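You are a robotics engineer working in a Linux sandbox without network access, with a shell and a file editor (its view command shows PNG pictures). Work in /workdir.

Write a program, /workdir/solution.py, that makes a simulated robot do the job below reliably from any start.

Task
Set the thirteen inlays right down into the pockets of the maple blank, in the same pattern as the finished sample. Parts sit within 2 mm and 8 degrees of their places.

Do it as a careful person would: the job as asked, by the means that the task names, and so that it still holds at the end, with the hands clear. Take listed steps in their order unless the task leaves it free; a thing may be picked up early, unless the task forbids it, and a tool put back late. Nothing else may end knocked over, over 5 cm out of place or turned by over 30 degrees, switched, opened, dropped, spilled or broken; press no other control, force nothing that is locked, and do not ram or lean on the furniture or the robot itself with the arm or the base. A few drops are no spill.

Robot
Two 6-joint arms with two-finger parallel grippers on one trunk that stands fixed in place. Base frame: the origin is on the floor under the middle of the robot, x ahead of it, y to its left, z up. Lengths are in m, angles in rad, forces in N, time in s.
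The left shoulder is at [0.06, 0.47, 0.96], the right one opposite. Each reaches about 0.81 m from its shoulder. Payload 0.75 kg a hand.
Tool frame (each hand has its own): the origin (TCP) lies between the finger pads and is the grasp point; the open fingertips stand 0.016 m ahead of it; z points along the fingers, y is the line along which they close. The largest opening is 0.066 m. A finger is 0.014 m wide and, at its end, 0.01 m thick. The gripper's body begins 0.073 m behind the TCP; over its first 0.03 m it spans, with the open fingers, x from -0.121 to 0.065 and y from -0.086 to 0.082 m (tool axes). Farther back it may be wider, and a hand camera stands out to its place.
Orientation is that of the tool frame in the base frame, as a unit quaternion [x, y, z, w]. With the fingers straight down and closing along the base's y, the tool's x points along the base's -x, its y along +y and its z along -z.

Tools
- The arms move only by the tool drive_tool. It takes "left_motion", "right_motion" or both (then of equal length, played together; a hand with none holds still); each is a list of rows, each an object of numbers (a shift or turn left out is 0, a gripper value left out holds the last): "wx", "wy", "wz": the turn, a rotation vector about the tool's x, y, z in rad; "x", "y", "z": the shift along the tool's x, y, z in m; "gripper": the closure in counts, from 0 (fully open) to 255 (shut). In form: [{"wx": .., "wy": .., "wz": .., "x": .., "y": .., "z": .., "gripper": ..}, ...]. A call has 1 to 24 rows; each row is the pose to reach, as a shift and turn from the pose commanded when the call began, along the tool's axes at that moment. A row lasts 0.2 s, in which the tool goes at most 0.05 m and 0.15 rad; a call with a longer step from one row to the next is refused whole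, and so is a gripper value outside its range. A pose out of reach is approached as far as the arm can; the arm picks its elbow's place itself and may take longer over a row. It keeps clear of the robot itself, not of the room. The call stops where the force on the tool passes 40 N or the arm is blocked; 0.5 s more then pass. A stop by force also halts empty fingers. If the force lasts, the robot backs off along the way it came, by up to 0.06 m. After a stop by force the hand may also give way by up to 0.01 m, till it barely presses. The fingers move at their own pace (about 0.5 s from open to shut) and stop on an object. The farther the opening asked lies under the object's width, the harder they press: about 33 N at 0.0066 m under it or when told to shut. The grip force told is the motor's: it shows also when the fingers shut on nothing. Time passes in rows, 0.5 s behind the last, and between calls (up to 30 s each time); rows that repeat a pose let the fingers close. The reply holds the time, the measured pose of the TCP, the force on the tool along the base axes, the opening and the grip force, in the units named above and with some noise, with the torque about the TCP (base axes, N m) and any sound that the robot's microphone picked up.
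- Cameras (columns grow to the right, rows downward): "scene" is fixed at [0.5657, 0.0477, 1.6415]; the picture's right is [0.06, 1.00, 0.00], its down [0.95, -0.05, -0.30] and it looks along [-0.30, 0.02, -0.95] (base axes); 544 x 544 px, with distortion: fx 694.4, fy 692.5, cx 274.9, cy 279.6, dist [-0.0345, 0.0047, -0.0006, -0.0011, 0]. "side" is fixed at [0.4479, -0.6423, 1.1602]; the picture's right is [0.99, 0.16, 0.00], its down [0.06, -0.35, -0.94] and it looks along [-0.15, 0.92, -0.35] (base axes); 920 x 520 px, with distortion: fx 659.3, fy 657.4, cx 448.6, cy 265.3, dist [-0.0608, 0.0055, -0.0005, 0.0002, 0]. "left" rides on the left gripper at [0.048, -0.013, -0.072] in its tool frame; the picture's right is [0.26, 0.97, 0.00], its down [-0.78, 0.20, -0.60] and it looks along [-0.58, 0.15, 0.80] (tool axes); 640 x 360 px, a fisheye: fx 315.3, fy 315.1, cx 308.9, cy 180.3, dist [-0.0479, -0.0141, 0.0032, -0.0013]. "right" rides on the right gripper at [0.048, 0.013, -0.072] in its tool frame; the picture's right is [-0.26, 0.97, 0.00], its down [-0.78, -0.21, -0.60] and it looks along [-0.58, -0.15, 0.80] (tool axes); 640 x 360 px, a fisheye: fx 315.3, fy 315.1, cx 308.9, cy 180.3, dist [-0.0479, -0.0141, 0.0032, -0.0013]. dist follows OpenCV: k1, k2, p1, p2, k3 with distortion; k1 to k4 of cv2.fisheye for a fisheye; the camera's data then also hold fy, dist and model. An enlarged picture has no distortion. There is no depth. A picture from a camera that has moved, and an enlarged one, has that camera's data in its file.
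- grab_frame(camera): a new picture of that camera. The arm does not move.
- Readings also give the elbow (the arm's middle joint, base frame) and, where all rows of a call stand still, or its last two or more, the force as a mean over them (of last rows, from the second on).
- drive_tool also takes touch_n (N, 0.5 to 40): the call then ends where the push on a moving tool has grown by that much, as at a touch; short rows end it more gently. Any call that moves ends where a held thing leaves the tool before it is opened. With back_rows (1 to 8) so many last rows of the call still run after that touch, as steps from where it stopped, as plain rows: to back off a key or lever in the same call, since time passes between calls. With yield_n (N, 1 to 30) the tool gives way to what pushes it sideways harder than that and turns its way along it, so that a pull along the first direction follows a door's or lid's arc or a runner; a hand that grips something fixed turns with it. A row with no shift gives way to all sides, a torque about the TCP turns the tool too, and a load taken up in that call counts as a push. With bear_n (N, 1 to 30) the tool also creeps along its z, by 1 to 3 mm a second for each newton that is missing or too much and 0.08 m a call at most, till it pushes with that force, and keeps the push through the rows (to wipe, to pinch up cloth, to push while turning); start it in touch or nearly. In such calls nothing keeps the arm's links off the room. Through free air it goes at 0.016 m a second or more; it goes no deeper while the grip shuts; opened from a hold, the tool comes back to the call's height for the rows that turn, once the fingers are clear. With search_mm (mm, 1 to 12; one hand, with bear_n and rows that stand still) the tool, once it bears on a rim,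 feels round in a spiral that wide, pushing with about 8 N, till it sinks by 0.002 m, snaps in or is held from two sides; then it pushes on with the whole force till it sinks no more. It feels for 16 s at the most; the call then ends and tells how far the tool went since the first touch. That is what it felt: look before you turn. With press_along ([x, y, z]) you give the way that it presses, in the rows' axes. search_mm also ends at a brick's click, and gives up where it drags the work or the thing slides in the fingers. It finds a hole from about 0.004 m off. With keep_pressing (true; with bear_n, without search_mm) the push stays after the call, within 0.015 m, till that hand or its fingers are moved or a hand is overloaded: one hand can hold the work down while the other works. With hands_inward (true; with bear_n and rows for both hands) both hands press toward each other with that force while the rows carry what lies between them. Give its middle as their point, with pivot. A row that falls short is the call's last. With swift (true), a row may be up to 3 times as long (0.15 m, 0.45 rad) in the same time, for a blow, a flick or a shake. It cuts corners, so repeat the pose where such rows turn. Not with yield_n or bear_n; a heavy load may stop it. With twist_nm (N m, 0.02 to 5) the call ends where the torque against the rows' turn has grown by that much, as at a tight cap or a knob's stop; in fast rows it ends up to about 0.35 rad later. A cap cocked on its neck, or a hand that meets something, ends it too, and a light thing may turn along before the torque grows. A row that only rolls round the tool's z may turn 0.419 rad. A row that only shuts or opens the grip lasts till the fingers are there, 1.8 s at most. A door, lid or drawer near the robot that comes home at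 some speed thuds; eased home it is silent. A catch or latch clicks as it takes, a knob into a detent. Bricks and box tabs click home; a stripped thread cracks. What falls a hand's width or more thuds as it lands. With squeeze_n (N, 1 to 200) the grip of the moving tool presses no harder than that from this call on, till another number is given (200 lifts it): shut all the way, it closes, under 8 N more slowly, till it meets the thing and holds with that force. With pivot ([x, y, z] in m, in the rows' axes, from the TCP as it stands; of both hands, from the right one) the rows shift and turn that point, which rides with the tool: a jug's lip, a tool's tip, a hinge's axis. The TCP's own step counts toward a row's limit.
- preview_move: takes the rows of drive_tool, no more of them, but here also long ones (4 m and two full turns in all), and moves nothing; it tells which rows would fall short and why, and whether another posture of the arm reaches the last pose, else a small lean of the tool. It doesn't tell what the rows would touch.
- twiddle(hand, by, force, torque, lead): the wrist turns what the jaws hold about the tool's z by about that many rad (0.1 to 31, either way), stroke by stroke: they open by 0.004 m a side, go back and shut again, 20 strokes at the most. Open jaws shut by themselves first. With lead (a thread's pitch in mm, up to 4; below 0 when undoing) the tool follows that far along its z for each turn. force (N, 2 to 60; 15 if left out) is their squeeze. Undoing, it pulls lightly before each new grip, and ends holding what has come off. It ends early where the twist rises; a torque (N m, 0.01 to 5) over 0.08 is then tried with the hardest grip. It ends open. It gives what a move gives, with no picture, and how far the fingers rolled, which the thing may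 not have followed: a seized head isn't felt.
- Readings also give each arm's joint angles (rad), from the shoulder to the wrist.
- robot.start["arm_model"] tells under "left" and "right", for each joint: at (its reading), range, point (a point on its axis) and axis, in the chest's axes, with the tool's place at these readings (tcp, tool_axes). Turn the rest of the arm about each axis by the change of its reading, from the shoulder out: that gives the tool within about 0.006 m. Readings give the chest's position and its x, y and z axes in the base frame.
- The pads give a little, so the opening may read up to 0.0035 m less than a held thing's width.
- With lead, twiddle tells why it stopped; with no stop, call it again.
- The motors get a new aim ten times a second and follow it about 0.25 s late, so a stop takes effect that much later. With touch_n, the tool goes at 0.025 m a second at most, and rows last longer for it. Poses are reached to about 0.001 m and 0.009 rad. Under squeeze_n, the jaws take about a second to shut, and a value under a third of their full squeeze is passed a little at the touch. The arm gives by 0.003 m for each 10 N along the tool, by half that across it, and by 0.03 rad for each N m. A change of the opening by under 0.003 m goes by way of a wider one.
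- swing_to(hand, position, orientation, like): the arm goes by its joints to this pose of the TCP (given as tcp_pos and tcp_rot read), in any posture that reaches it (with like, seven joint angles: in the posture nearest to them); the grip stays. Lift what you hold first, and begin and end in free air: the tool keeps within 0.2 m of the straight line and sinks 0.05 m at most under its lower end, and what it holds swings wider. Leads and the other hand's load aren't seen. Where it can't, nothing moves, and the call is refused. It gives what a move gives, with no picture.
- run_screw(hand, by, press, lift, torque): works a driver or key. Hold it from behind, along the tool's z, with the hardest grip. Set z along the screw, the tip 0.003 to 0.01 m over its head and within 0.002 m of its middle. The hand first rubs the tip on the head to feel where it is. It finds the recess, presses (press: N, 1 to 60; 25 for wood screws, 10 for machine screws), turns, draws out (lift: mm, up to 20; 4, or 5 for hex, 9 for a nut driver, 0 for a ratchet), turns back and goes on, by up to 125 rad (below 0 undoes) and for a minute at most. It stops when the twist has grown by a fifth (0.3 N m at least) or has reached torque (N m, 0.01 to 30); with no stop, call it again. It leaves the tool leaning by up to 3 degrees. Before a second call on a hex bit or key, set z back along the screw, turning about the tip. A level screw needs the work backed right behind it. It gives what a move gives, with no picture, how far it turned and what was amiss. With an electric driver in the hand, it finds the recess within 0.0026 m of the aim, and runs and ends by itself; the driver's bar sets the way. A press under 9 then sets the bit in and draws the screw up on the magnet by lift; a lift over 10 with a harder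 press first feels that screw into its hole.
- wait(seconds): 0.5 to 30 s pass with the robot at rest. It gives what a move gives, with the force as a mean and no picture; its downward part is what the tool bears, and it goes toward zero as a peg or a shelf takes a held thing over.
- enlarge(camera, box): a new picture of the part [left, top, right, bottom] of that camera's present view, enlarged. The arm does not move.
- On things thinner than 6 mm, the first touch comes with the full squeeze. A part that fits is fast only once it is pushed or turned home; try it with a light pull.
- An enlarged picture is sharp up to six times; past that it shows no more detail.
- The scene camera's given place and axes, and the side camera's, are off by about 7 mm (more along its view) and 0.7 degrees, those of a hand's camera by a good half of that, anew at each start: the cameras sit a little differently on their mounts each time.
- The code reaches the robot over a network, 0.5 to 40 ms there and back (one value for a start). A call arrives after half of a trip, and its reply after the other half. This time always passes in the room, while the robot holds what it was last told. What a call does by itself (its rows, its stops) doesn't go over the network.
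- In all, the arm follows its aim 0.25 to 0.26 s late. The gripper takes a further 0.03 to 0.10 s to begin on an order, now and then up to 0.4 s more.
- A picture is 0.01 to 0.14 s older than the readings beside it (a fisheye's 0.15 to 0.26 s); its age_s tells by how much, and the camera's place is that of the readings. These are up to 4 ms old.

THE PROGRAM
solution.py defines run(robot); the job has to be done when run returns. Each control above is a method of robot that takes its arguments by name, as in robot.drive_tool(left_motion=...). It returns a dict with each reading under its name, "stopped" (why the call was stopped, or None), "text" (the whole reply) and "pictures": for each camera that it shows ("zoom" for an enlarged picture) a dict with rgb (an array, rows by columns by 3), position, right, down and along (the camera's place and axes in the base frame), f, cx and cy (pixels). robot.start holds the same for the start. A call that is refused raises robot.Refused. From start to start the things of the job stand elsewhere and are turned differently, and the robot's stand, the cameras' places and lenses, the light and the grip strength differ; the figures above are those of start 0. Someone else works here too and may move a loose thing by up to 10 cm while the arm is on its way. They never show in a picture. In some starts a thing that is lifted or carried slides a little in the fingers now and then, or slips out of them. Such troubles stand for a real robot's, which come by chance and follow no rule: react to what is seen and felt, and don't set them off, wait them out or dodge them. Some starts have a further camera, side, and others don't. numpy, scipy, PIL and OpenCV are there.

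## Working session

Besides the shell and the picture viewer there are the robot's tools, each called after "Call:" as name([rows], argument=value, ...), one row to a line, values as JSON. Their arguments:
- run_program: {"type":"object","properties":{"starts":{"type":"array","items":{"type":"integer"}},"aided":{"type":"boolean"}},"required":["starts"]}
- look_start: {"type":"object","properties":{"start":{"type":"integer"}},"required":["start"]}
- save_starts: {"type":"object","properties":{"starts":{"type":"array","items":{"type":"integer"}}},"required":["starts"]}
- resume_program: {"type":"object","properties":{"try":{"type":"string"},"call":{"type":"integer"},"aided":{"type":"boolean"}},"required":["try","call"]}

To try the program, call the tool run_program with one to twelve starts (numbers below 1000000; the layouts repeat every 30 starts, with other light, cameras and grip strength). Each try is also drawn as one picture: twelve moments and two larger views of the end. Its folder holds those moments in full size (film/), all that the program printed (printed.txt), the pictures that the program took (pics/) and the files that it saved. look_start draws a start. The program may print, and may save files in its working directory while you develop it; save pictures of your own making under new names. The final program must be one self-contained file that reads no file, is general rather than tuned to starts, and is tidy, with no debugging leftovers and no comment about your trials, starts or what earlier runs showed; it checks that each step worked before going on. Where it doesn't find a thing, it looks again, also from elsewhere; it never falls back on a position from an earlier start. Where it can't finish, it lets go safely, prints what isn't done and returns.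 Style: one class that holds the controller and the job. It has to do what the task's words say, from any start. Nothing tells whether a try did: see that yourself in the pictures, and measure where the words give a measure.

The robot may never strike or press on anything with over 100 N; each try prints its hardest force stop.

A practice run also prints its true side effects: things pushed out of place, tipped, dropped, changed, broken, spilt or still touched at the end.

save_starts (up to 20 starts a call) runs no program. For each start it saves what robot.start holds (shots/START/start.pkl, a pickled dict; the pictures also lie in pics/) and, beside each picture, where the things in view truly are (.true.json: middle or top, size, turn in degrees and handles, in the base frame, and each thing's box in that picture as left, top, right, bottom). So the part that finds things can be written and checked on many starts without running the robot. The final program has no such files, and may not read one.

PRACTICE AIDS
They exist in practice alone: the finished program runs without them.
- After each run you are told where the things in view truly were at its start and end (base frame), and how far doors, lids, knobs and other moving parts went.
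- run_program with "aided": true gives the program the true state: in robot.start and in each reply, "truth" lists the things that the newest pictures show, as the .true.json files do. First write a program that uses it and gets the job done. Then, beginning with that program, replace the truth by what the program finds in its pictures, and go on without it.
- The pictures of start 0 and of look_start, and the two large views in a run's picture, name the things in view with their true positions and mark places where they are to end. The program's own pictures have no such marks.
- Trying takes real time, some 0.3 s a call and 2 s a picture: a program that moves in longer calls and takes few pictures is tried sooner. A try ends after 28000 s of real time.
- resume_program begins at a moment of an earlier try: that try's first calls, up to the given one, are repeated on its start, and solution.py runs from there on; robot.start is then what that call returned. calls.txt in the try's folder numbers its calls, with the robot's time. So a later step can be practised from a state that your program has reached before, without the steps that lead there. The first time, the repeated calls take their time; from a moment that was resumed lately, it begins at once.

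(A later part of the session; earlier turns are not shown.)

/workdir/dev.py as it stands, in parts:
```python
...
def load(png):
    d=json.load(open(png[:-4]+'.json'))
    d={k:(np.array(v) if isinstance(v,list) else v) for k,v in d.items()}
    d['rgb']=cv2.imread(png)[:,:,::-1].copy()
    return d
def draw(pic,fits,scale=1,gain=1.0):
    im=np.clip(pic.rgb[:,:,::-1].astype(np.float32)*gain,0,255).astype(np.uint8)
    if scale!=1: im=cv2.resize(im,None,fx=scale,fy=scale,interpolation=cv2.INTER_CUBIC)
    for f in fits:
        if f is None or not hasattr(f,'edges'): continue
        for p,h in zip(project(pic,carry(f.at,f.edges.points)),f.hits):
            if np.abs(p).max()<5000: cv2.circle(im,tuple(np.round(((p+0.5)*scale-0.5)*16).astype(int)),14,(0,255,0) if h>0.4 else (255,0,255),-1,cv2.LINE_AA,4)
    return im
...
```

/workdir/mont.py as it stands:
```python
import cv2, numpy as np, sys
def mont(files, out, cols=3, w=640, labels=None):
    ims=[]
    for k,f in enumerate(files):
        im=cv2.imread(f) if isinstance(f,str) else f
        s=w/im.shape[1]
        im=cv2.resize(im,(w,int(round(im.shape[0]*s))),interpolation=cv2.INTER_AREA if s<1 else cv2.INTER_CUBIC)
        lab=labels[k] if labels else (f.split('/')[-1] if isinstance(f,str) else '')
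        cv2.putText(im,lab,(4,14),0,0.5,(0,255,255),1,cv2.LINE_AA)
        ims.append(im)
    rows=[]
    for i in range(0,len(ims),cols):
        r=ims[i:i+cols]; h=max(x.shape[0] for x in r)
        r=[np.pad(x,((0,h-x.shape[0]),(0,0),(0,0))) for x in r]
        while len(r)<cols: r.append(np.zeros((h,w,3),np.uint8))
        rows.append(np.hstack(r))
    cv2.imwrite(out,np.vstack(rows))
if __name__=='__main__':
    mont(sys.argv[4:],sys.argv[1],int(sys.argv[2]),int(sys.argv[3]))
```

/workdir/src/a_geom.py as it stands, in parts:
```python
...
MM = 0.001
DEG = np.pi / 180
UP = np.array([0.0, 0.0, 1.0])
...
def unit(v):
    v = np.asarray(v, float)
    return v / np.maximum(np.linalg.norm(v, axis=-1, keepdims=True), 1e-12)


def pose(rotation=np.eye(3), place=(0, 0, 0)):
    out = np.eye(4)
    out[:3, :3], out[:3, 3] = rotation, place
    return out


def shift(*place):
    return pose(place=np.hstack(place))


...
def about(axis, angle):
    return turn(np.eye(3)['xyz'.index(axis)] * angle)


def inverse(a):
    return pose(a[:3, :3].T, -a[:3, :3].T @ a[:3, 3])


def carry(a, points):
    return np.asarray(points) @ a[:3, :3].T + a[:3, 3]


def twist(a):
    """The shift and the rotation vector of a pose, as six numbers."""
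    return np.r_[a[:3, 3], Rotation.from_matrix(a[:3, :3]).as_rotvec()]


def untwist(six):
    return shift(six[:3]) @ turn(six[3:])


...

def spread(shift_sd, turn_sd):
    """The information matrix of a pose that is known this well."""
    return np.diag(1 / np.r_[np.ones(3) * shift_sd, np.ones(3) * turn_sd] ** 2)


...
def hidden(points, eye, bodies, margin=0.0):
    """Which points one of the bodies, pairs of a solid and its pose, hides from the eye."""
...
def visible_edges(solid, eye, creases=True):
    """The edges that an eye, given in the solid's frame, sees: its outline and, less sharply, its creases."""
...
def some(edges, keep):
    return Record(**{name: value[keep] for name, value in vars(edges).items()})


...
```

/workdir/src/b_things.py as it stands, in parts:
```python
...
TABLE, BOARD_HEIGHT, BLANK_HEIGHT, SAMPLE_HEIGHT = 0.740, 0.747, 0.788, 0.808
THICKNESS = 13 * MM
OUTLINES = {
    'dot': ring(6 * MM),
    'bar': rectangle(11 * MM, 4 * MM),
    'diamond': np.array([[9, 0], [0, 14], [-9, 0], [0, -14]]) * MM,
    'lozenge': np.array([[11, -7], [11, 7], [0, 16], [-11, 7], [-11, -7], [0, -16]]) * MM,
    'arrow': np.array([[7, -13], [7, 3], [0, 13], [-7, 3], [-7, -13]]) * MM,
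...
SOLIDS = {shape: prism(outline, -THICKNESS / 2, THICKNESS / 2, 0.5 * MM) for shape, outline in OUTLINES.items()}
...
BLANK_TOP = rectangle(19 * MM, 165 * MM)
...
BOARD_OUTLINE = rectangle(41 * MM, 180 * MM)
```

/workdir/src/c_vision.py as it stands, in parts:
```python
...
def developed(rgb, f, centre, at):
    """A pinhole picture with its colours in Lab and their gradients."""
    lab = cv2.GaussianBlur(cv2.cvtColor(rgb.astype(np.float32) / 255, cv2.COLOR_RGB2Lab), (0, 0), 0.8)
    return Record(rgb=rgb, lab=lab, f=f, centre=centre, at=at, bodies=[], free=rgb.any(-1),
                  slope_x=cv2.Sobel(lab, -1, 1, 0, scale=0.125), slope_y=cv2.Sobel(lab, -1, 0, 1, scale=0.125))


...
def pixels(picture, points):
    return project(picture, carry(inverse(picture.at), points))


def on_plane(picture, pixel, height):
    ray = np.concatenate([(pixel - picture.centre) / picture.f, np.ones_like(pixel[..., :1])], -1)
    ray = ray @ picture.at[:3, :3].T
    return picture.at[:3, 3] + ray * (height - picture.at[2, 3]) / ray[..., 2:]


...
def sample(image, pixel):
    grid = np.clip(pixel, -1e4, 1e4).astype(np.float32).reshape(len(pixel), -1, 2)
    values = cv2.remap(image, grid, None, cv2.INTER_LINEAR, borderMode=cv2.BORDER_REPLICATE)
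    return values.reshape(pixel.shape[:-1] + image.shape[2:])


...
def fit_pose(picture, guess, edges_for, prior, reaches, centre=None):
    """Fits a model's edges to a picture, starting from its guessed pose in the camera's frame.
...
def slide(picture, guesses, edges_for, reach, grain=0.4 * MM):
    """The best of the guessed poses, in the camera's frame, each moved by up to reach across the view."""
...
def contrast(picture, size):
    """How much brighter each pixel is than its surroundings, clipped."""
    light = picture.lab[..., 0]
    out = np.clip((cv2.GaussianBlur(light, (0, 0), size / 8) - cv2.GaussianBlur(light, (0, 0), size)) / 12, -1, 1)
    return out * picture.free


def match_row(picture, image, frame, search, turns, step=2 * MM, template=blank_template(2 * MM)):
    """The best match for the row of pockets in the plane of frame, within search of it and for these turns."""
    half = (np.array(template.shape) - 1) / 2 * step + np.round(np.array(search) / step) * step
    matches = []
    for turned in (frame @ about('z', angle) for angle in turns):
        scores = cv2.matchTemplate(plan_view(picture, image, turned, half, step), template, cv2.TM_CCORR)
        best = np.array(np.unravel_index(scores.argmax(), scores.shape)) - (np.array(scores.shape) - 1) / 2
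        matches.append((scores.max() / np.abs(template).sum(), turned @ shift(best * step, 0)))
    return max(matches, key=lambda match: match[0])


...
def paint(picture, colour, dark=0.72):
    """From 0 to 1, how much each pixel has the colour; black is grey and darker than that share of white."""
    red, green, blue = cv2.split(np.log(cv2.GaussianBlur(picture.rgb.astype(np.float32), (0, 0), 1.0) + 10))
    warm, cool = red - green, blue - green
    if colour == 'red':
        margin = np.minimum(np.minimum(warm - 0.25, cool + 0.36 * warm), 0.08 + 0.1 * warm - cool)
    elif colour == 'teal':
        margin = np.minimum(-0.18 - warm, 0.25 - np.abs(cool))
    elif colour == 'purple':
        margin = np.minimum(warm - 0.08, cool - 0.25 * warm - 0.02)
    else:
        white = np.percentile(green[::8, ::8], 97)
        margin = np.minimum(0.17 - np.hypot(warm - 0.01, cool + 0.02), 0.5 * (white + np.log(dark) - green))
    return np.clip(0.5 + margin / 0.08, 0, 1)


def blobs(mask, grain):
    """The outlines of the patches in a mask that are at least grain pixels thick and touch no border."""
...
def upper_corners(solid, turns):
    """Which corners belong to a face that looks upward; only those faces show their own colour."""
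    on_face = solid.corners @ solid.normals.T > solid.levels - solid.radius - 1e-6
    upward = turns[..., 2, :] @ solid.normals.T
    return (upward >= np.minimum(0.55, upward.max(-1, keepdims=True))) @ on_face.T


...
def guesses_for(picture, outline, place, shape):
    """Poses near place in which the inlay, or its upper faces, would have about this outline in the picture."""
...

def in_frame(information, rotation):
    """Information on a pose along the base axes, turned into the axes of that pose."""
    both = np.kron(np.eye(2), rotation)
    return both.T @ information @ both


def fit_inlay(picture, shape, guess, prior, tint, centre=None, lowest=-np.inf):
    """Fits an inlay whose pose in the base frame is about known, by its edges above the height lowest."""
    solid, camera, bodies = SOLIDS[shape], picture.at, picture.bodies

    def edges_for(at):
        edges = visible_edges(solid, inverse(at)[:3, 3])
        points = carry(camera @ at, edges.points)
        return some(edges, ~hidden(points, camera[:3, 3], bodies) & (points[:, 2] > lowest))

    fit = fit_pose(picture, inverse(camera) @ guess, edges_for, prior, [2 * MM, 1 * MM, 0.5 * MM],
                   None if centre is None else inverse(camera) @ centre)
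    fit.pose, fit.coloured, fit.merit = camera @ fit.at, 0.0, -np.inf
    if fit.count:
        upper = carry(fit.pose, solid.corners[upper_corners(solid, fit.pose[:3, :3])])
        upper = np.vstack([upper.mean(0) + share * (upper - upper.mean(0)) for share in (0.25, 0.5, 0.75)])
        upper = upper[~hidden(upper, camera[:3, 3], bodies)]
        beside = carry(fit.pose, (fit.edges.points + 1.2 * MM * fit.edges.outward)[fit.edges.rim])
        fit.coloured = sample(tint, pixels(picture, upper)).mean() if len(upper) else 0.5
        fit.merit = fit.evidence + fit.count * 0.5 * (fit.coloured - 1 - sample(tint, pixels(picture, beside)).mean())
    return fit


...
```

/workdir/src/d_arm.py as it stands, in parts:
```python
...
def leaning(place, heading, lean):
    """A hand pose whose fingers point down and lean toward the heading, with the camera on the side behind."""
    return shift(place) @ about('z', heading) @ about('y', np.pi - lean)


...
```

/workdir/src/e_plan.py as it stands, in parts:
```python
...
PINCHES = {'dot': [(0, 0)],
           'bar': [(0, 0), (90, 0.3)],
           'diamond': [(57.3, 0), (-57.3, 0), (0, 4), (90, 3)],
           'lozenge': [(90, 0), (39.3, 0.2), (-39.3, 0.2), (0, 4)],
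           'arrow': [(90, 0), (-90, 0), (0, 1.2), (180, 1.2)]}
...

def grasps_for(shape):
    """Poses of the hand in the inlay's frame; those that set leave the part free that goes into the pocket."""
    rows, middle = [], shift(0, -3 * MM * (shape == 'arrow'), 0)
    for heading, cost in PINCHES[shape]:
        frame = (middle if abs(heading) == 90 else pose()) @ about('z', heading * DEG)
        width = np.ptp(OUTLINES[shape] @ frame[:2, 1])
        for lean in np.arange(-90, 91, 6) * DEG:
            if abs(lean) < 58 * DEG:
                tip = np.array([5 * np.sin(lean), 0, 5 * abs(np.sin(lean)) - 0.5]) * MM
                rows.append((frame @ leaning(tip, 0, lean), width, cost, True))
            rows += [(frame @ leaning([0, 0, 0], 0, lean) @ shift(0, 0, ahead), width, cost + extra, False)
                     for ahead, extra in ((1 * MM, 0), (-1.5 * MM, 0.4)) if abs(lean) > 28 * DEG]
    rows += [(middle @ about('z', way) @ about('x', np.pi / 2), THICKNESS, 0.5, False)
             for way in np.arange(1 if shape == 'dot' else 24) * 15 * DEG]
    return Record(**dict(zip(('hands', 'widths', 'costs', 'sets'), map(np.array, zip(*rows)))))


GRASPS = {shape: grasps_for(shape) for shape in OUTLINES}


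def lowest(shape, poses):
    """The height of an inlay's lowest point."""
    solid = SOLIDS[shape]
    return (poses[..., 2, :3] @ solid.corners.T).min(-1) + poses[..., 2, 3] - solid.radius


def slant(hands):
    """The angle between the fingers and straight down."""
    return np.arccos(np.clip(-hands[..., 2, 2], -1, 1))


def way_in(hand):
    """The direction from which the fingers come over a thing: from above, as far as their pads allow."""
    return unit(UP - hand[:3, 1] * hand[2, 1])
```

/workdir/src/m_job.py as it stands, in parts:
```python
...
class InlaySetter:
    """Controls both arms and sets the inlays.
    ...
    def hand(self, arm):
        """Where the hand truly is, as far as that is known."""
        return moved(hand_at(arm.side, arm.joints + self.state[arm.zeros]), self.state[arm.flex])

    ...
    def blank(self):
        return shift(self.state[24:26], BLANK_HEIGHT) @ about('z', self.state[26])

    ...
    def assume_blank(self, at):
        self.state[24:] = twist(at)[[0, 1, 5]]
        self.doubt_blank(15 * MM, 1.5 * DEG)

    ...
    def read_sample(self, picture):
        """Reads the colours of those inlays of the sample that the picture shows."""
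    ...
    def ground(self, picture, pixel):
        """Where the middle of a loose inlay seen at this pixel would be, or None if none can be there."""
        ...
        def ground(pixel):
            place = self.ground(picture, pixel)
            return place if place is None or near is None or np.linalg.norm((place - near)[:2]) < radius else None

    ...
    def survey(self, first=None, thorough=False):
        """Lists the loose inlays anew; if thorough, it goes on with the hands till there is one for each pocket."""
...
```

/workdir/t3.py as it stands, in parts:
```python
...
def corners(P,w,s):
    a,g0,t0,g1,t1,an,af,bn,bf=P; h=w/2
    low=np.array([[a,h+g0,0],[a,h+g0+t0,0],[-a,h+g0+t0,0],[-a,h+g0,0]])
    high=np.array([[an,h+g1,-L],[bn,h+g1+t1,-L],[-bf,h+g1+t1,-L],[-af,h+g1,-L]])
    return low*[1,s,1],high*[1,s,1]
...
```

```bash
cd /workdir && cat > t11.py <<'EOF'
from dev import *
KINDS=[('red','dot'),('red','arrow'),('black','dot'),('black','bar'),('teal','bar'),('teal','lozenge'),('purple','diamond')]
L=pickle.load(open('layouts.pkl','rb'))
class R:
    start=pickle.load(open('/workdir/shots/0/start.pkl','rb'))
def tilt(T): return np.degrees(np.arccos(abs(T[2,2])))
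ims=[];lb=[]
for s in (101,104,105,108,117,98,95,119):
    m=pickle.load(open(f'runs/013_start{s}/meta.pkl','rb')); sc=m['scene']
    p=developed(cv2.imread(f'runs/013_start{s}/scene.png')[:,:,::-1].copy(),sc['f'],sc['centre'],sc['at'])
    j=InlaySetter(R); B=sc['B']
    tb=[t for t in m['truth'] if t['name'].startswith('pocket')]
    Bt=shift(tb[0]['centre'][:2],.788) if tb else B
    j.assume_blank(Bt); j.bench=j.blank
    t0=time.time()
    score, at = match_row(p, contrast(p, 25), j.blank, (0.03, 0.03), np.arange(-8, 9) * 0.3 * DEG)
    p.at=j.blank@inverse(at)@p.at
    j.read_sample(p); cols=list(j.colours)
    j.colours='red black teal purple black red teal red black purple teal black red'.split()
    j.survey(p)
    print(s,m['layout'],'blank %.2f'%score,bool(tb),'sample',None if j.sample is None else twist(j.sample)[[0,1,5]],''.join((c or '?')[0] for c in cols),'board',None if j.board is None else twist(j.board)[[0,1,5]],'t %.1f'%(time.time()-t0),len(j.loose))
    T=[t for t in L[m['layout']] if t['name'].endswith(' inlay')]; used=set()
    for t in T:
        k=min(range(len(j.loose)),key=lambda k:np.linalg.norm(j.loose[k].pose[:2,3]-t['centre'][:2])); f=j.loose[k]; d=(f.pose[:3,3]-t['centre'])*1000
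        if np.linalg.norm(d[:2])>12: print('   MISSING',t['name'],t['centre'],t['tilt']); continue
        used.add(k)
        if f'{f.colour} {f.shape} inlay'!=t['name'] or abs(tilt(f.pose)-t['tilt'])>6 or np.abs(d).max()>5: print('   ',t['name'],t['tilt'],'>',f.colour,f.shape,'%.0f'%tilt(f.pose),d,'%.2f'%f.support)
    for k,f in enumerate(j.loose):
        if k not in used: print('   EXTRA',f.colour,f.shape,f.pose[:3,3],'%.2f %.2f'%(f.support,f.coloured))
    im=draw(p,j.loose,gain=1.2)
    for at,o in ((j.board,BOARD_OUTLINE),(j.sample,BLANK_TOP),(j.blank,BLANK_TOP)):
        if at is not None: cv2.polylines(im,[pixels(p,carry(at,np.c_[o,np.zeros(4)])).astype(np.int32)],True,(255,0,0),2)
    ims.append(im); lb.append(str(s))
mont(ims,'/tmp/m.png',2,900,lb)
EOF
python3 t11.py
```

```text
Traceback (most recent call last):
  File "/workdir/t11.py", line 18, in <module>
    j.read_sample(p); cols=list(j.colours)
    ~~~~~~~~~~~~~^^^
  File "/workdir/src/m_job.py", line 360, in read_sample
    score, at = match_row(picture, (1 - 2 * tints.max(0)) * picture.free, frame, search, turns * DEG)
                ~~~~~~~~~^^^^^^^^^^^^^^^^^^^^^^^^^^^^^^^^^^^^^^^^^^^^^^^^^^^^^^^^^^^^^^^^^^^^^^^^^^^^
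  File "/workdir/src/c_vision.py", line 191, in match_row
    scores = cv2.matchTemplate(plan_view(picture, image, turned, half, step), template, cv2.TM_CCORR)
cv2.error: OpenCV(4.12.0) /io/opencv/modules/imgproc/src/templmatch.cpp:1168: error: (-215:Assertion failed) (depth == CV_8U || depth == CV_32F) && type == _templ.type() && _img.dims() <= 2 in function 'matchTemplate'
```

```bash
cd /workdir && python3 - <<'EOF'
s=open('src/c_vision.py').read()
s=s.replace("""    matches = []
    for turned in""","""    image, matches = image.astype(np.float32), []
    for turned in""")
s=s.replace("    return np.clip(0.5 + margin / 0.08, 0, 1)","    return np.clip(0.5 + margin / 0.08, 0, 1).astype(np.float32)")
open('src/c_vision.py','w').write(s)
EOF
python3 t11.py
```

```text
101 11 blank 0.86 False sample None ????????????? board [ 0.3891 -0.1322 -0.0698] t 7.4 14
    red arrow inlay 0 > red arrow 7 [-6.648  -4.4186  0.0805] 0.94
    black dot inlay 0 > black dot 4 [-5.3557 -6.0369  1.0395] 0.93
    teal bar inlay 0 > teal bar 0 [-2.8506 -6.3722 -0.7896] 0.79
    purple diamond inlay 0 > purple diamond 1 [-3.1029 -8.1273  0.6183] 0.94
    black bar inlay 0 > black bar 1 [-7.9195 -4.3076  0.382 ] 0.98
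    red dot inlay 0 > red dot 1 [-4.8851 -5.1101  1.4003] 0.88
    teal lozenge inlay 0 > teal lozenge 1 [-4.253  -6.1825  1.3141] 0.83
    red dot inlay 0 > red dot 0 [-1.4205 -6.6572  0.9812] 0.89
    black bar inlay 37 > black bar 36 [ -2.8487 -11.2258  -6.9506] 0.81
    purple diamond inlay 0 > purple diamond 1 [-6.5671 -5.6747  1.4604] 0.91
    teal bar inlay 0 > teal bar 1 [-3.7921 -5.8313  0.3291] 0.90
    black dot inlay 0 > black dot 1 [-3.1062 -6.7884  1.643 ] 0.88
    red arrow inlay 23 > red arrow 23 [-7.9282 -3.1472 -3.1147] 0.97
   EXTRA black bar [ 0.5035 -0.2903  0.7948] 0.58 0.56
104 14 blank 0.88 False sample [0.7366 0.0396 0.192 ] ??tpbrtrbptbr board [0.5158 0.054  0.0175] t 5.2 16
   MISSING red arrow inlay [0.524, 0.126, 0.753] 0
   MISSING black dot inlay [0.479, 0.1, 0.753] 0
   MISSING teal bar inlay [0.559, -0.049, 0.744] 90
   MISSING purple diamond inlay [0.481, -0.056, 0.753] 0
   MISSING black bar inlay [0.43, 0.22, 0.746] 0
   MISSING red dot inlay [0.524, 0.074, 0.753] 0
   MISSING teal lozenge inlay [0.423, 0.114, 0.746] 0
   MISSING red dot inlay [0.485, -0.163, 0.746] 0
   MISSING black bar inlay [0.422, -0.155, 0.746] 0
   MISSING purple diamond inlay [0.442, 0.168, 0.748] 90
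   MISSING teal bar inlay [0.525, 0.022, 0.753] 0
   MISSING black dot inlay [0.48, -0.004, 0.753] 0
   MISSING red arrow inlay [0.499, 0.215, 0.753] 0
   EXTRA teal lozenge [0.4358 0.1208 0.744 ] 0.94 1.00
   EXTRA purple diamond [ 0.4946 -0.0495  0.7541] 0.96 1.00
   EXTRA purple diamond [0.4555 0.1751 0.7444] 0.93 1.00
   EXTRA black bar [ 0.4353 -0.1492  0.7436] 0.85 1.00
   EXTRA red arrow [0.5128 0.2225 0.7532] 0.89 1.00
   EXTRA red arrow [0.538 0.133 0.753] 0.94 1.00
   EXTRA teal bar [0.539  0.0291 0.7535] 0.93 1.00
   EXTRA teal bar [ 0.5732 -0.0421  0.7461] 0.96 1.00
   EXTRA black bar [0.4426 0.2277 0.7463] 0.92 1.00
   EXTRA red dot [ 0.4991 -0.1558  0.7463] 0.86 1.00
   EXTRA black dot [0.494  0.0027 0.7543] 0.92 1.00
   EXTRA red dot [0.5384 0.0813 0.7545] 0.89 1.00
   EXTRA black dot [0.493  0.107  0.7541] 0.86 0.98
   EXTRA black bar [0.595  0.0764 0.7457] 0.68 0.78
   EXTRA black dot [ 0.6105 -0.1279  0.7938] 0.63 0.68
   EXTRA black bar [0.5956 0.2187 0.7556] 0.54 0.56
105 15 blank 0.91 False sample [ 0.6132  0.0718 -0.0873] rbtpbrtrbp??? board [0.3891 0.0386 0.0349] t 5.8 15
    red arrow inlay 0 > red arrow 0 [ 3.8786 -7.4934 -0.9205] 0.98
    black dot inlay 90 > black dot 89 [ 3.8334 -8.1604  1.6591] 0.80
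    teal bar inlay 90 > teal bar 90 [ 6.7848 -5.7196 -0.6929] 0.83
    purple diamond inlay 90 > purple diamond 90 [ 7.8646 -8.6805 -3.1226] 0.88
    black bar inlay 21 > black bar 30 [ 4.9017 -9.3368 -2.2769] 0.82
    red dot inlay 0 > red dot 0 [ 4.7558 -7.0194  1.0571] 0.97
    teal lozenge inlay 0 > teal lozenge 2 [ 6.4445 -8.2668 -3.371 ] 0.81
    red dot inlay 0 > red dot 0 [ 7.9992 -5.8894  0.471 ] 0.89
    black bar inlay 0 > black bar 0 [ 9.3013 -6.6298 -0.7048] 0.96
    purple diamond inlay 90 > purple diamond 90 [ 4.6946 -8.7545 -4.6886] 0.83
    teal bar inlay 0 > teal bar 0 [ 5.9584 -6.9685 -0.7719] 0.96
    black dot inlay 0 > black dot 0 [ 6.535  -6.9126  0.7015] 0.98
    red arrow inlay 0 > red arrow 0 [ 3.4048 -7.7375 -1.2188] 0.98
   EXTRA black bar [ 0.4977 -0.1399  0.7918] 0.52 0.96
   EXTRA black bar [0.4871 0.2028 0.7534] 0.51 0.56
108 18 blank 0.88 False sample [ 0.5477  0.0334 -0.0873] rbtpbrtrbptbr board [ 0.3539 -0.0601 -0.0175] t 4.3 15
    red arrow inlay 0 > red arrow 1 [-2.5039  9.3328 -0.7476] 0.97
    black dot inlay 0 > black dot 0 [-3.1756  9.582   0.8172] 0.98
    teal bar inlay 0 > teal bar 0 [-2.3811  9.703  -0.9553] 0.98
    purple diamond inlay 0 > purple diamond 0 [-1.8626  9.5811 -0.9366] 0.98
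    black bar inlay 0 > black bar 1 [-2.4028  9.2287 -0.7224] 0.98
    red dot inlay 0 > red dot 0 [-2.8845  9.8919  0.7519] 0.99
    teal lozenge inlay 0 > teal lozenge 0 [-2.824   9.4305 -0.7808] 0.96
    red dot inlay 0 > red dot 0 [-3.2865  9.9365  0.5708] 0.94
    black bar inlay 0 > black bar 0 [-2.2201  9.89   -1.4323] 0.92
    purple diamond inlay 0 > purple diamond 7 [-2.1802 10.7864 -0.7546] 0.85
    teal bar inlay 0 > teal bar 2 [-1.7143  9.3898 -1.3128] 0.92
    black dot inlay 0 > black dot 0 [-2.2489  9.8356  0.5993] 0.99
    red arrow inlay 90 > red arrow 89 [-1.5738  9.8714 -2.2085] 0.92
   EXTRA black dot [0.4408 0.1204 0.7931] 0.52 0.99
   EXTRA black bar [ 0.4361 -0.2255  0.7907] 0.64 0.91
117 27 blank 0.88 False sample [ 0.666  -0.0597  0.0349] rbtpbrtrbptbr board [ 0.452  -0.1178  0.0349] t 4.0 17
   MISSING red arrow inlay [0.483, -0.035, 0.753] 0
   MISSING black dot inlay [0.438, -0.061, 0.753] 0
    teal bar inlay 0 > teal bar 2 [-8.3341 -6.4704 -0.5999] 0.84
   MISSING purple diamond inlay [0.38, -0.245, 0.746] 0
   MISSING black bar inlay [0.392, 0.034, 0.746] 0
   MISSING red dot inlay [0.484, -0.087, 0.753] 0
   MISSING teal lozenge inlay [0.381, -0.091, 0.746] 0
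    red dot inlay 0 > red dot 8 [-7.7812 -6.8094  0.9004] 0.93
    black bar inlay 0 > black bar 1 [-6.0729 -7.2252 -0.567 ] 0.76
   MISSING purple diamond inlay [0.389, -0.024, 0.746] 0
    teal bar inlay 0 > teal bar 17 [-7.3999 -4.0583 -0.2178] 0.75
    black dot inlay 90 > black dot 90 [-9.1661 -7.39    0.3861] 0.79
   MISSING red arrow inlay [0.477, 0.083, 0.747] 90
   EXTRA teal lozenge [ 0.3694 -0.0974  0.7456] 0.96 1.00
   EXTRA red arrow [0.4634 0.0794 0.7448] 0.82 1.00
   EXTRA purple diamond [ 0.3761 -0.0304  0.7458] 0.93 1.00
   EXTRA red arrow [ 0.4714 -0.0395  0.7539] 0.91 1.00
   EXTRA black bar [0.3787 0.0275 0.7452] 0.82 1.00
   EXTRA purple diamond [ 0.3714 -0.2542  0.7463] 0.97 0.73
   EXTRA red dot [ 0.4728 -0.0915  0.7538] 0.92 0.95
   EXTRA black dot [ 0.427  -0.067   0.7537] 0.87 1.00
   EXTRA black dot [ 0.5438 -0.2907  0.794 ] 0.52 0.89
   EXTRA black bar [ 0.5243 -0.2979  0.7464] 0.81 0.63
   EXTRA black bar [ 0.5708 -0.2966  0.7466] 0.63 0.85
   EXTRA black bar [ 0.5716 -0.2741  0.7465] 0.56 0.61
98 8 blank 0.87 False sample [ 0.7032 -0.0759 -0.0349] ?btpbrtrbptbr board [ 0.5069 -0.0796  0.0349] t 4.7 13
   MISSING red arrow inlay [0.545, 0.031, 0.753] 0
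   MISSING black dot inlay [0.491, -0.04, 0.753] 0
   MISSING teal bar inlay [0.539, -0.169, 0.753] 0
   MISSING purple diamond inlay [0.489, -0.18, 0.753] 0
   MISSING black bar inlay [0.416, 0.034, 0.746] 0
   MISSING red dot inlay [0.536, -0.065, 0.753] 0
   MISSING teal lozenge inlay [0.431, -0.032, 0.746] 0
   MISSING red dot inlay [0.54, -0.221, 0.753] 0
   MISSING black bar inlay [0.438, -0.241, 0.746] 0
   MISSING purple diamond inlay [0.476, 0.13, 0.746] 0
   MISSING teal bar inlay [0.538, -0.117, 0.753] 0
   MISSING black dot inlay [0.493, -0.144, 0.753] 0
   MISSING red arrow inlay [0.529, 0.105, 0.747] 90
   EXTRA red arrow [0.5202 0.1201 0.7424] 0.82 1.00
   EXTRA teal lozenge [ 0.4212 -0.0193  0.746 ] 0.96 1.00
   EXTRA red arrow [0.5367 0.0445 0.7511] 0.85 1.00
   EXTRA purple diamond [0.4661 0.1443 0.7467] 0.88 1.00
   EXTRA purple diamond [ 0.4814 -0.1689  0.7538] 0.91 1.00
   EXTRA black bar [0.4052 0.0459 0.7458] 0.66 1.00
   EXTRA teal bar [ 0.5298 -0.1049  0.7524] 0.88 1.00
   EXTRA teal bar [ 0.5315 -0.1576  0.7521] 0.86 1.00
   EXTRA red dot [ 0.5286 -0.0524  0.754 ] 0.87 1.00
   EXTRA black dot [ 0.4823 -0.0274  0.7537] 0.89 0.80
   EXTRA red dot [ 0.533  -0.2095  0.7546] 0.86 1.00
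   EXTRA black dot [ 0.4855 -0.1324  0.7536] 0.86 0.88
   EXTRA black bar [ 0.5741 -0.2287  0.7526] 0.61 0.68
95 5 blank 0.90 False sample [ 0.6631 -0.0861 -0.0524] ??tpbrtrbptbr board [ 0.45  -0.068  0.   ] t 4.3 14
    teal bar inlay 32 > teal bar 29 [-1.2697 -1.5295 -5.6324] 0.97
    teal lozenge inlay 23 > teal lozenge 23 [-1.5776 -0.9932 -7.0188] 0.96
    black bar inlay 26 > black bar 25 [-0.7186 -0.8188 -5.0891] 0.84
    teal bar inlay 0 > teal bar 39 [-0.5748 -2.729   0.607 ] 0.77
    red arrow inlay 28 > red arrow 28 [-1.5587 -2.3971 -6.4871] 0.89
   EXTRA black dot [ 0.3375 -0.0639  0.7457] 0.76 0.89
119 29 blank 0.84 False sample [ 0.6413 -0.0048 -0.0873] rbtpbrtrbptb? board [0.442 0.024 0.   ] t 4.3 15
    red arrow inlay 0 > red arrow 1 [-8.2362 -7.3738  1.2915] 0.91
    black dot inlay 0 > black dot 18 [-8.0995 -6.3037  0.7156] 0.72
   MISSING teal bar inlay [0.473, -0.043, 0.753] 0
   MISSING purple diamond inlay [0.375, -0.081, 0.746] 0
   MISSING black bar inlay [0.378, 0.123, 0.746] 0
    red dot inlay 0 > red dot 7 [-7.4665 -8.7419  0.1993] 0.96
   MISSING teal lozenge inlay [0.374, 0.006, 0.746] 0
   MISSING red dot inlay [0.505, -0.064, 0.746] 0
   MISSING black bar inlay [0.386, -0.17, 0.746] 0
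   MISSING purple diamond inlay [0.365, 0.193, 0.746] 0
   MISSING teal bar inlay [0.473, 0.009, 0.753] 0
   MISSING black dot inlay [0.428, -0.017, 0.753] 0
    red arrow inlay 0 > red arrow 0 [-8.4642 -5.7964  1.0052] 0.88
   EXTRA teal lozenge [ 0.3634 -0.0044  0.7455] 0.97 1.00
   EXTRA black bar [ 0.3765 -0.1827  0.7468] 0.87 1.00
   EXTRA purple diamond [ 0.3649 -0.0926  0.744 ] 0.89 1.00
   EXTRA purple diamond [0.3542 0.1877 0.7463] 0.94 1.00
   EXTRA teal bar [0.4647 0.     0.7545] 0.89 1.00
   EXTRA teal bar [ 0.4649 -0.0529  0.7541] 0.87 1.00
   EXTRA black bar [0.3676 0.116  0.7464] 0.94 0.79
   EXTRA red dot [ 0.4972 -0.0743  0.7465] 0.81 1.00
   EXTRA black dot [ 0.4189 -0.0265  0.7543] 0.83 1.00
   EXTRA black dot [ 0.5462 -0.1463  0.7943] 0.55 0.86
   EXTRA black bar [0.524  0.2013 0.7541] 0.53 0.51
```

View /tmp/m.png

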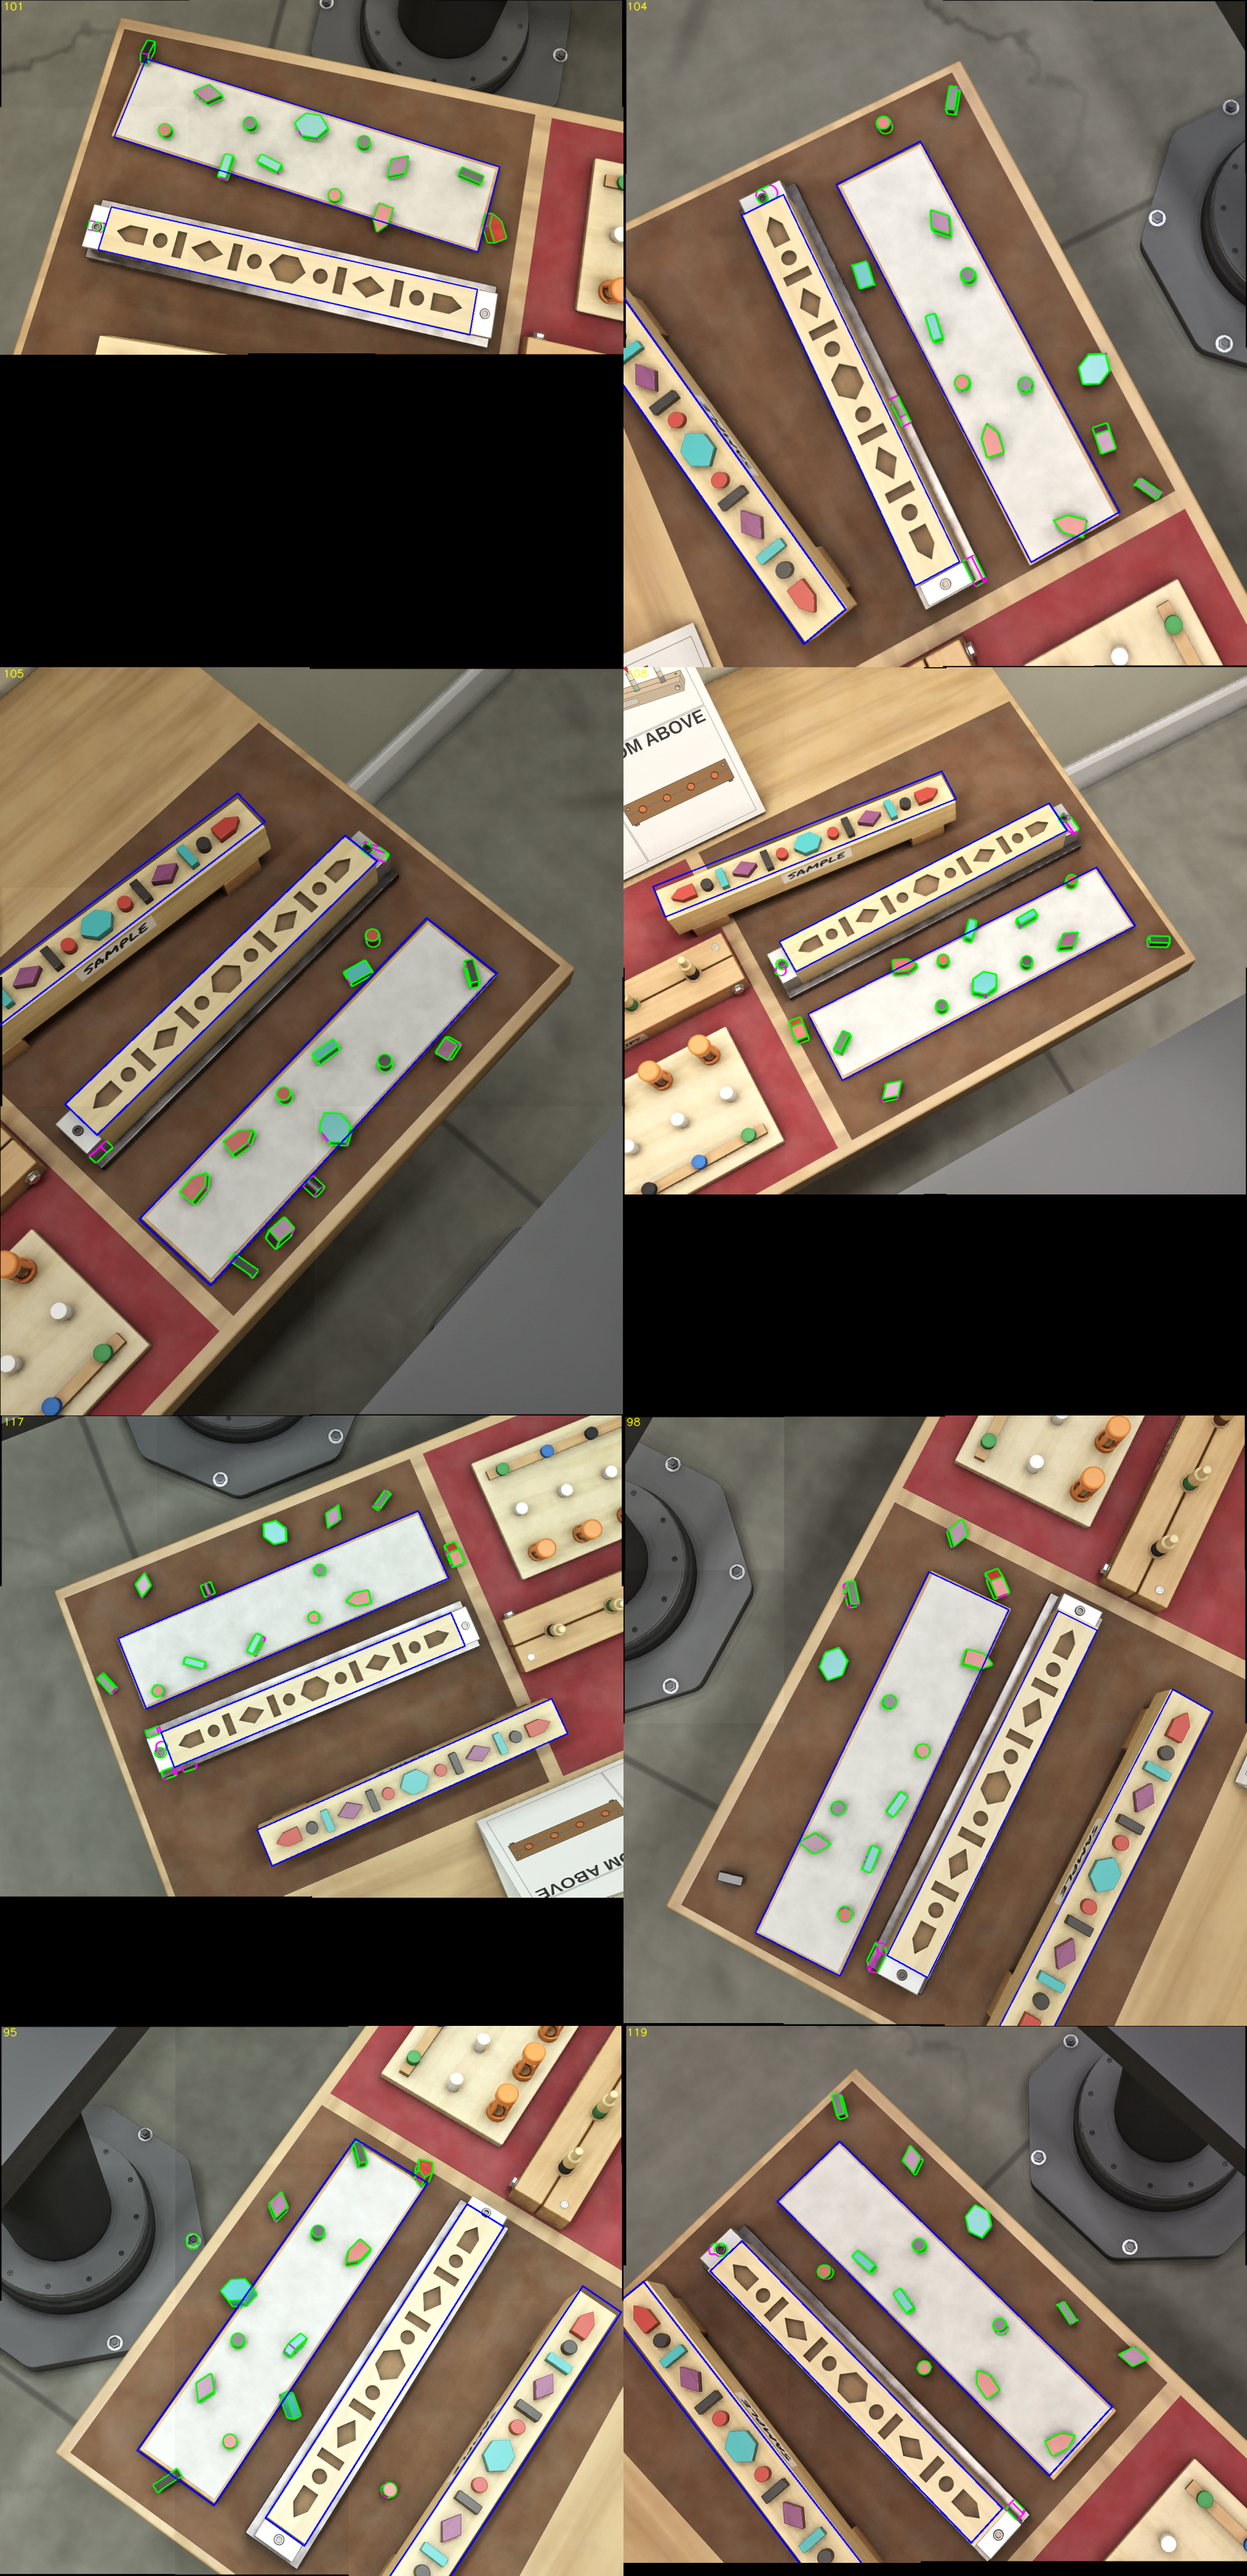

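```bash
cd /workdir && python3 - <<'EOF'
s=open('src/c_vision.py').read()
old=s[s.index('def fit_inlay('):]
new='''def fit_inlay(picture, shape, guess, prior, tint, reach=0.0, bottom=-np.inf):
    """Fits an inlay whose pose in the base frame is known to within reach, by its edges above the height bottom."""
    solid, camera, bodies = SOLIDS[shape], picture.at, picture.bodies

    def edges_for(at):
        edges = visible_edges(solid, inverse(at)[:3, 3])
        points = carry(camera @ at, edges.points)
        return some(edges, ~hidden(points, camera[:3, 3], bodies) & (points[:, 2] > bottom))

    centre = inverse(camera) @ guess
    start = slide(picture, [centre], edges_for, reach) if reach else centre
    fit = fit_pose(picture, start, edges_for, prior, [2 * MM, 1 * MM, 0.5 * MM], centre)
    fit.pose, fit.coloured, fit.merit = camera @ fit.at, 0.0, -np.inf
    if fit.count:
        upper = carry(fit.pose, solid.corners[upper_corners(solid, fit.pose[:3, :3])])
        upper = np.vstack([upper.mean(0) + share * (upper - upper.mean(0)) for share in (0.25, 0.5, 0.75)])
        upper = upper[~hidden(upper, camera[:3, 3], bodies)]
        beside = carry(fit.pose, (fit.edges.points + 1.2 * MM * fit.edges.outward)[fit.edges.rim])
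        fit.coloured = sample(tint, pixels(picture, upper)).mean() if len(upper) else 0.5
        fit.merit = fit.evidence + fit.count * 0.5 * (fit.coloured - 1 - sample(tint, pixels(picture, beside)).mean())
    return fit


def along_view(picture, at):
    """The variance of a fitted pose along the line of sight, where only its apparent size tells."""
    ray = np.r_[unit(carry(inverse(at), picture.at[:3, 3])), 0, 0, 0]
    return np.outer(ray, ray) * (2.5 * MM) ** 2


def refit_inlay(picture, inlay, guess, variance, reach, bottom=-np.inf):
    """Fits an inlay again and weighs the fit against the guess; the variances are in the inlay's frame."""
    prior = np.linalg.inv(variance + 4 * along_view(picture, guess))
    fit = fit_inlay(picture, inlay.shape, guess, prior, paint(picture, inlay.colour, 0.85), reach, bottom)
    noise = (np.linalg.inv(fit.information + spread(0.05, 0.5)) + along_view(picture, fit.pose)
             + scatter(0.15 * MM, 1 * DEG))
    gain = variance @ np.linalg.inv(variance + noise)
    fit.pose, fit.variance = guess @ untwist(gain @ twist(inverse(guess) @ fit.pose)), variance - gain @ variance
    return fit


def find_inlays(picture, kinds, ground):
    """The inlays of these kinds, pairs of colour and shape, that a picture shows.

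    ground(pixel) tells where the middle of an inlay seen at that pixel would be, or None for places to pass over,
    and whether it is even there, with nothing to lean on.
    """
    middle = on_plane(picture, np.array(picture.rgb.shape[1::-1]) / 2, TABLE)
    scale, found = picture.f / carry(inverse(picture.at), middle)[2], []
    for colour in sorted({colour for colour, _ in kinds}):
        for dark in (0.33, 0.5, 0.72, 0.85) if colour == 'black' else (0,):
            tint = paint(picture, colour, dark)
            for outline in blobs((tint > 0.5) & picture.free, 3 * MM * scale):
                place, even = ground((outline.min(0) + outline.max(0)) / 2)
                if place is None:
                    continue
                size = np.sqrt(cv2.contourArea(outline)) * carry(inverse(picture.at), place)[2] / picture.f
                guesses = [guess for kind, shape in kinds if kind == colour and 6.5 * MM < size < 40 * MM
                           for guess in guesses_for(picture, outline, place, shape)]
                guesses.sort(key=lambda guess: guess.cost + 0.5 * MM * (even and not guess.resting))
                for guess in guesses[:12]:
                    if guess.cost < min(2 * guesses[0].cost + 0.6 * MM, 2 * MM):
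                        tilt = 0.3 * DEG if guess.resting else 10 * DEG
                        prior = spread([20 * MM, 20 * MM, 3 * MM], [tilt, tilt, 10 * DEG])
                        fit = fit_inlay(picture, guess.shape, guess.at, in_frame(prior, guess.at[:3, :3]), tint)
                        fit.merit += (0.3 if even else 0.06) * fit.count * guess.resting
                        if fit.support > 0.5 and fit.coloured > 0.5:
                            found.append(Record(**vars(fit), colour=colour, shape=guess.shape, resting=guess.resting))
    best = []
    for inlay in sorted(found, key=lambda inlay: -inlay.merit):
        spot = pixels(picture, inlay.pose[:3, 3])
        if all(np.linalg.norm(spot - pixels(picture, other.pose[:3, 3])) > 10 * MM * scale for other in best):
            best.append(inlay)
    return best
'''
s=s.replace(old,new)
s=s.replace('''def in_frame(information, rotation):
    """Information on a pose along the base axes, turned into the axes of that pose."""
    both = np.kron(np.eye(2), rotation)
    return both.T @ information @ both
''','''def in_frame(matrix, rotation):
    """The information or variance of a pose, turned from the outer axes into the axes of that pose."""
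    both = np.kron(np.eye(2), rotation)
    return both.T @ matrix @ both
''')
open('src/c_vision.py','w').write(s)

s=open('src/a_geom.py').read()
s=s.replace('''def spread(shift_sd, turn_sd):
    """The information matrix of a pose that is known this well."""
    return np.diag(1 / np.r_[np.ones(3) * shift_sd, np.ones(3) * turn_sd] ** 2)
''','''def scatter(shift_sd, turn_sd):
    """The variance of a pose that is known this well."""
    return np.diag(np.r_[np.ones(3) * shift_sd, np.ones(3) * turn_sd] ** 2)


def spread(shift_sd, turn_sd):
    """The information on a pose that is known this well."""
    return np.linalg.inv(scatter(shift_sd, turn_sd))
''')
open('src/a_geom.py','w').write(s)

s=open('src/e_plan.py').read()
old=s[s.index('def grasps_for('):]
new='''def grasps_for(shape):
    """Poses of the hand in the inlay's frame; the first kind leaves the part free that goes into the pocket."""
    rows, middle = [], shift(0, -3 * MM * (shape == 'arrow'), 0)
    for heading, cost in PINCHES[shape]:
        frame = (middle if abs(heading) == 90 else pose()) @ about('z', heading * DEG)
        width = np.ptp(OUTLINES[shape] @ frame[:2, 1]).round(4)
        for lean in np.arange(-90, 91, 6) * DEG:
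            if abs(lean) < 58 * DEG:
                tip = np.array([5 * np.sin(lean), 0, 5 * abs(np.sin(lean)) - 0.5]) * MM
                rows.append((frame @ leaning(tip, 0, lean), width, cost))
            rows += [(frame @ leaning([0, 0, 0], 0, lean) @ shift(0, 0, ahead), width, cost + extra)
                     for ahead, extra in ((1 * MM, 0.1), (-1.5 * MM, 0.5)) if abs(lean) > 28 * DEG]
    rows += [(middle @ about('z', way) @ about('x', np.pi / 2), THICKNESS, 0.5)
             for way in np.arange(1 if shape == 'dot' else 24) * 15 * DEG]
    return Record(**dict(zip(('hands', 'widths', 'costs'), map(np.array, zip(*rows)))))


GRASPS = {shape: grasps_for(shape) for shape in OUTLINES}


def lowest(shape, poses):
    """The height of an inlay's lowest point."""
    solid = SOLIDS[shape]
    return (poses[..., 2, :3] @ solid.corners.T).min(-1) + poses[..., 2, 3] - solid.radius


def laid(shape, at, floor):
    """An inlay's pose, raised or lowered so that it touches a floor of this height."""
    return shift(0, 0, floor - lowest(shape, at)) @ at


def slant(hands):
    """The angle between the fingers and straight down."""
    return np.arccos(np.clip(-hands[..., 2, 2], -1, 1))


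def levelled(hands, most):
    """The hand poses, rolled by up to that much so that the fingers close more nearly level."""
    rolls = np.clip(np.arctan2(hands[..., 2, 1], -hands[..., 2, 2]), -most, most)
    out = hands.copy()
    out[..., :3, :3] = hands[..., :3, :3] @ Rotation.from_rotvec(rolls[..., None] * [1, 0, 0]).as_matrix()
    return out


def tipped(shape, poses, axes, angle):
    """An inlay's poses, each turned about its axis, with the lowest point kept at its height."""
    out = poses.copy()
    out[..., :3, :3] = Rotation.from_rotvec(axes * angle).as_matrix() @ poses[..., :3, :3]
    out[..., 2, 3] += lowest(shape, poses) - lowest(shape, out)
    return out


def way_in(hand):
    """The direction from which the fingers come over a thing: from above, as far as their pads allow."""
    return unit(UP - hand[:3, 1] * hand[2, 1])
'''
s=s.replace(old,new)
open('src/e_plan.py','w').write(s)
EOF
python3 -c "
import scipy; print(scipy.__version__)
import numpy as np
from scipy.spatial.transform import Rotation as R
print(R.from_rotvec(np.zeros((2,3,3))).as_matrix().shape)
print(R.from_euler('ZY',np.zeros((0,2))).as_matrix().shape)"
```

```text
1.16.1Traceback (most recent call last):
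  File "<string>", line 5, in <module>
    print(R.from_rotvec(np.zeros((2,3,3))).as_matrix().shape)
          ~~~~~~~~~~~~~^^^^^^^^^^^^^^^^^^^
  File "scipy/spatial/transform/_rotation.pyx", line 1280, in scipy.spatial.transform._rotation.Rotation.from_rotvec
ValueError: Expected `rot_vec` to have shape (3,) or (N, 3), got (2, 3, 3)
```

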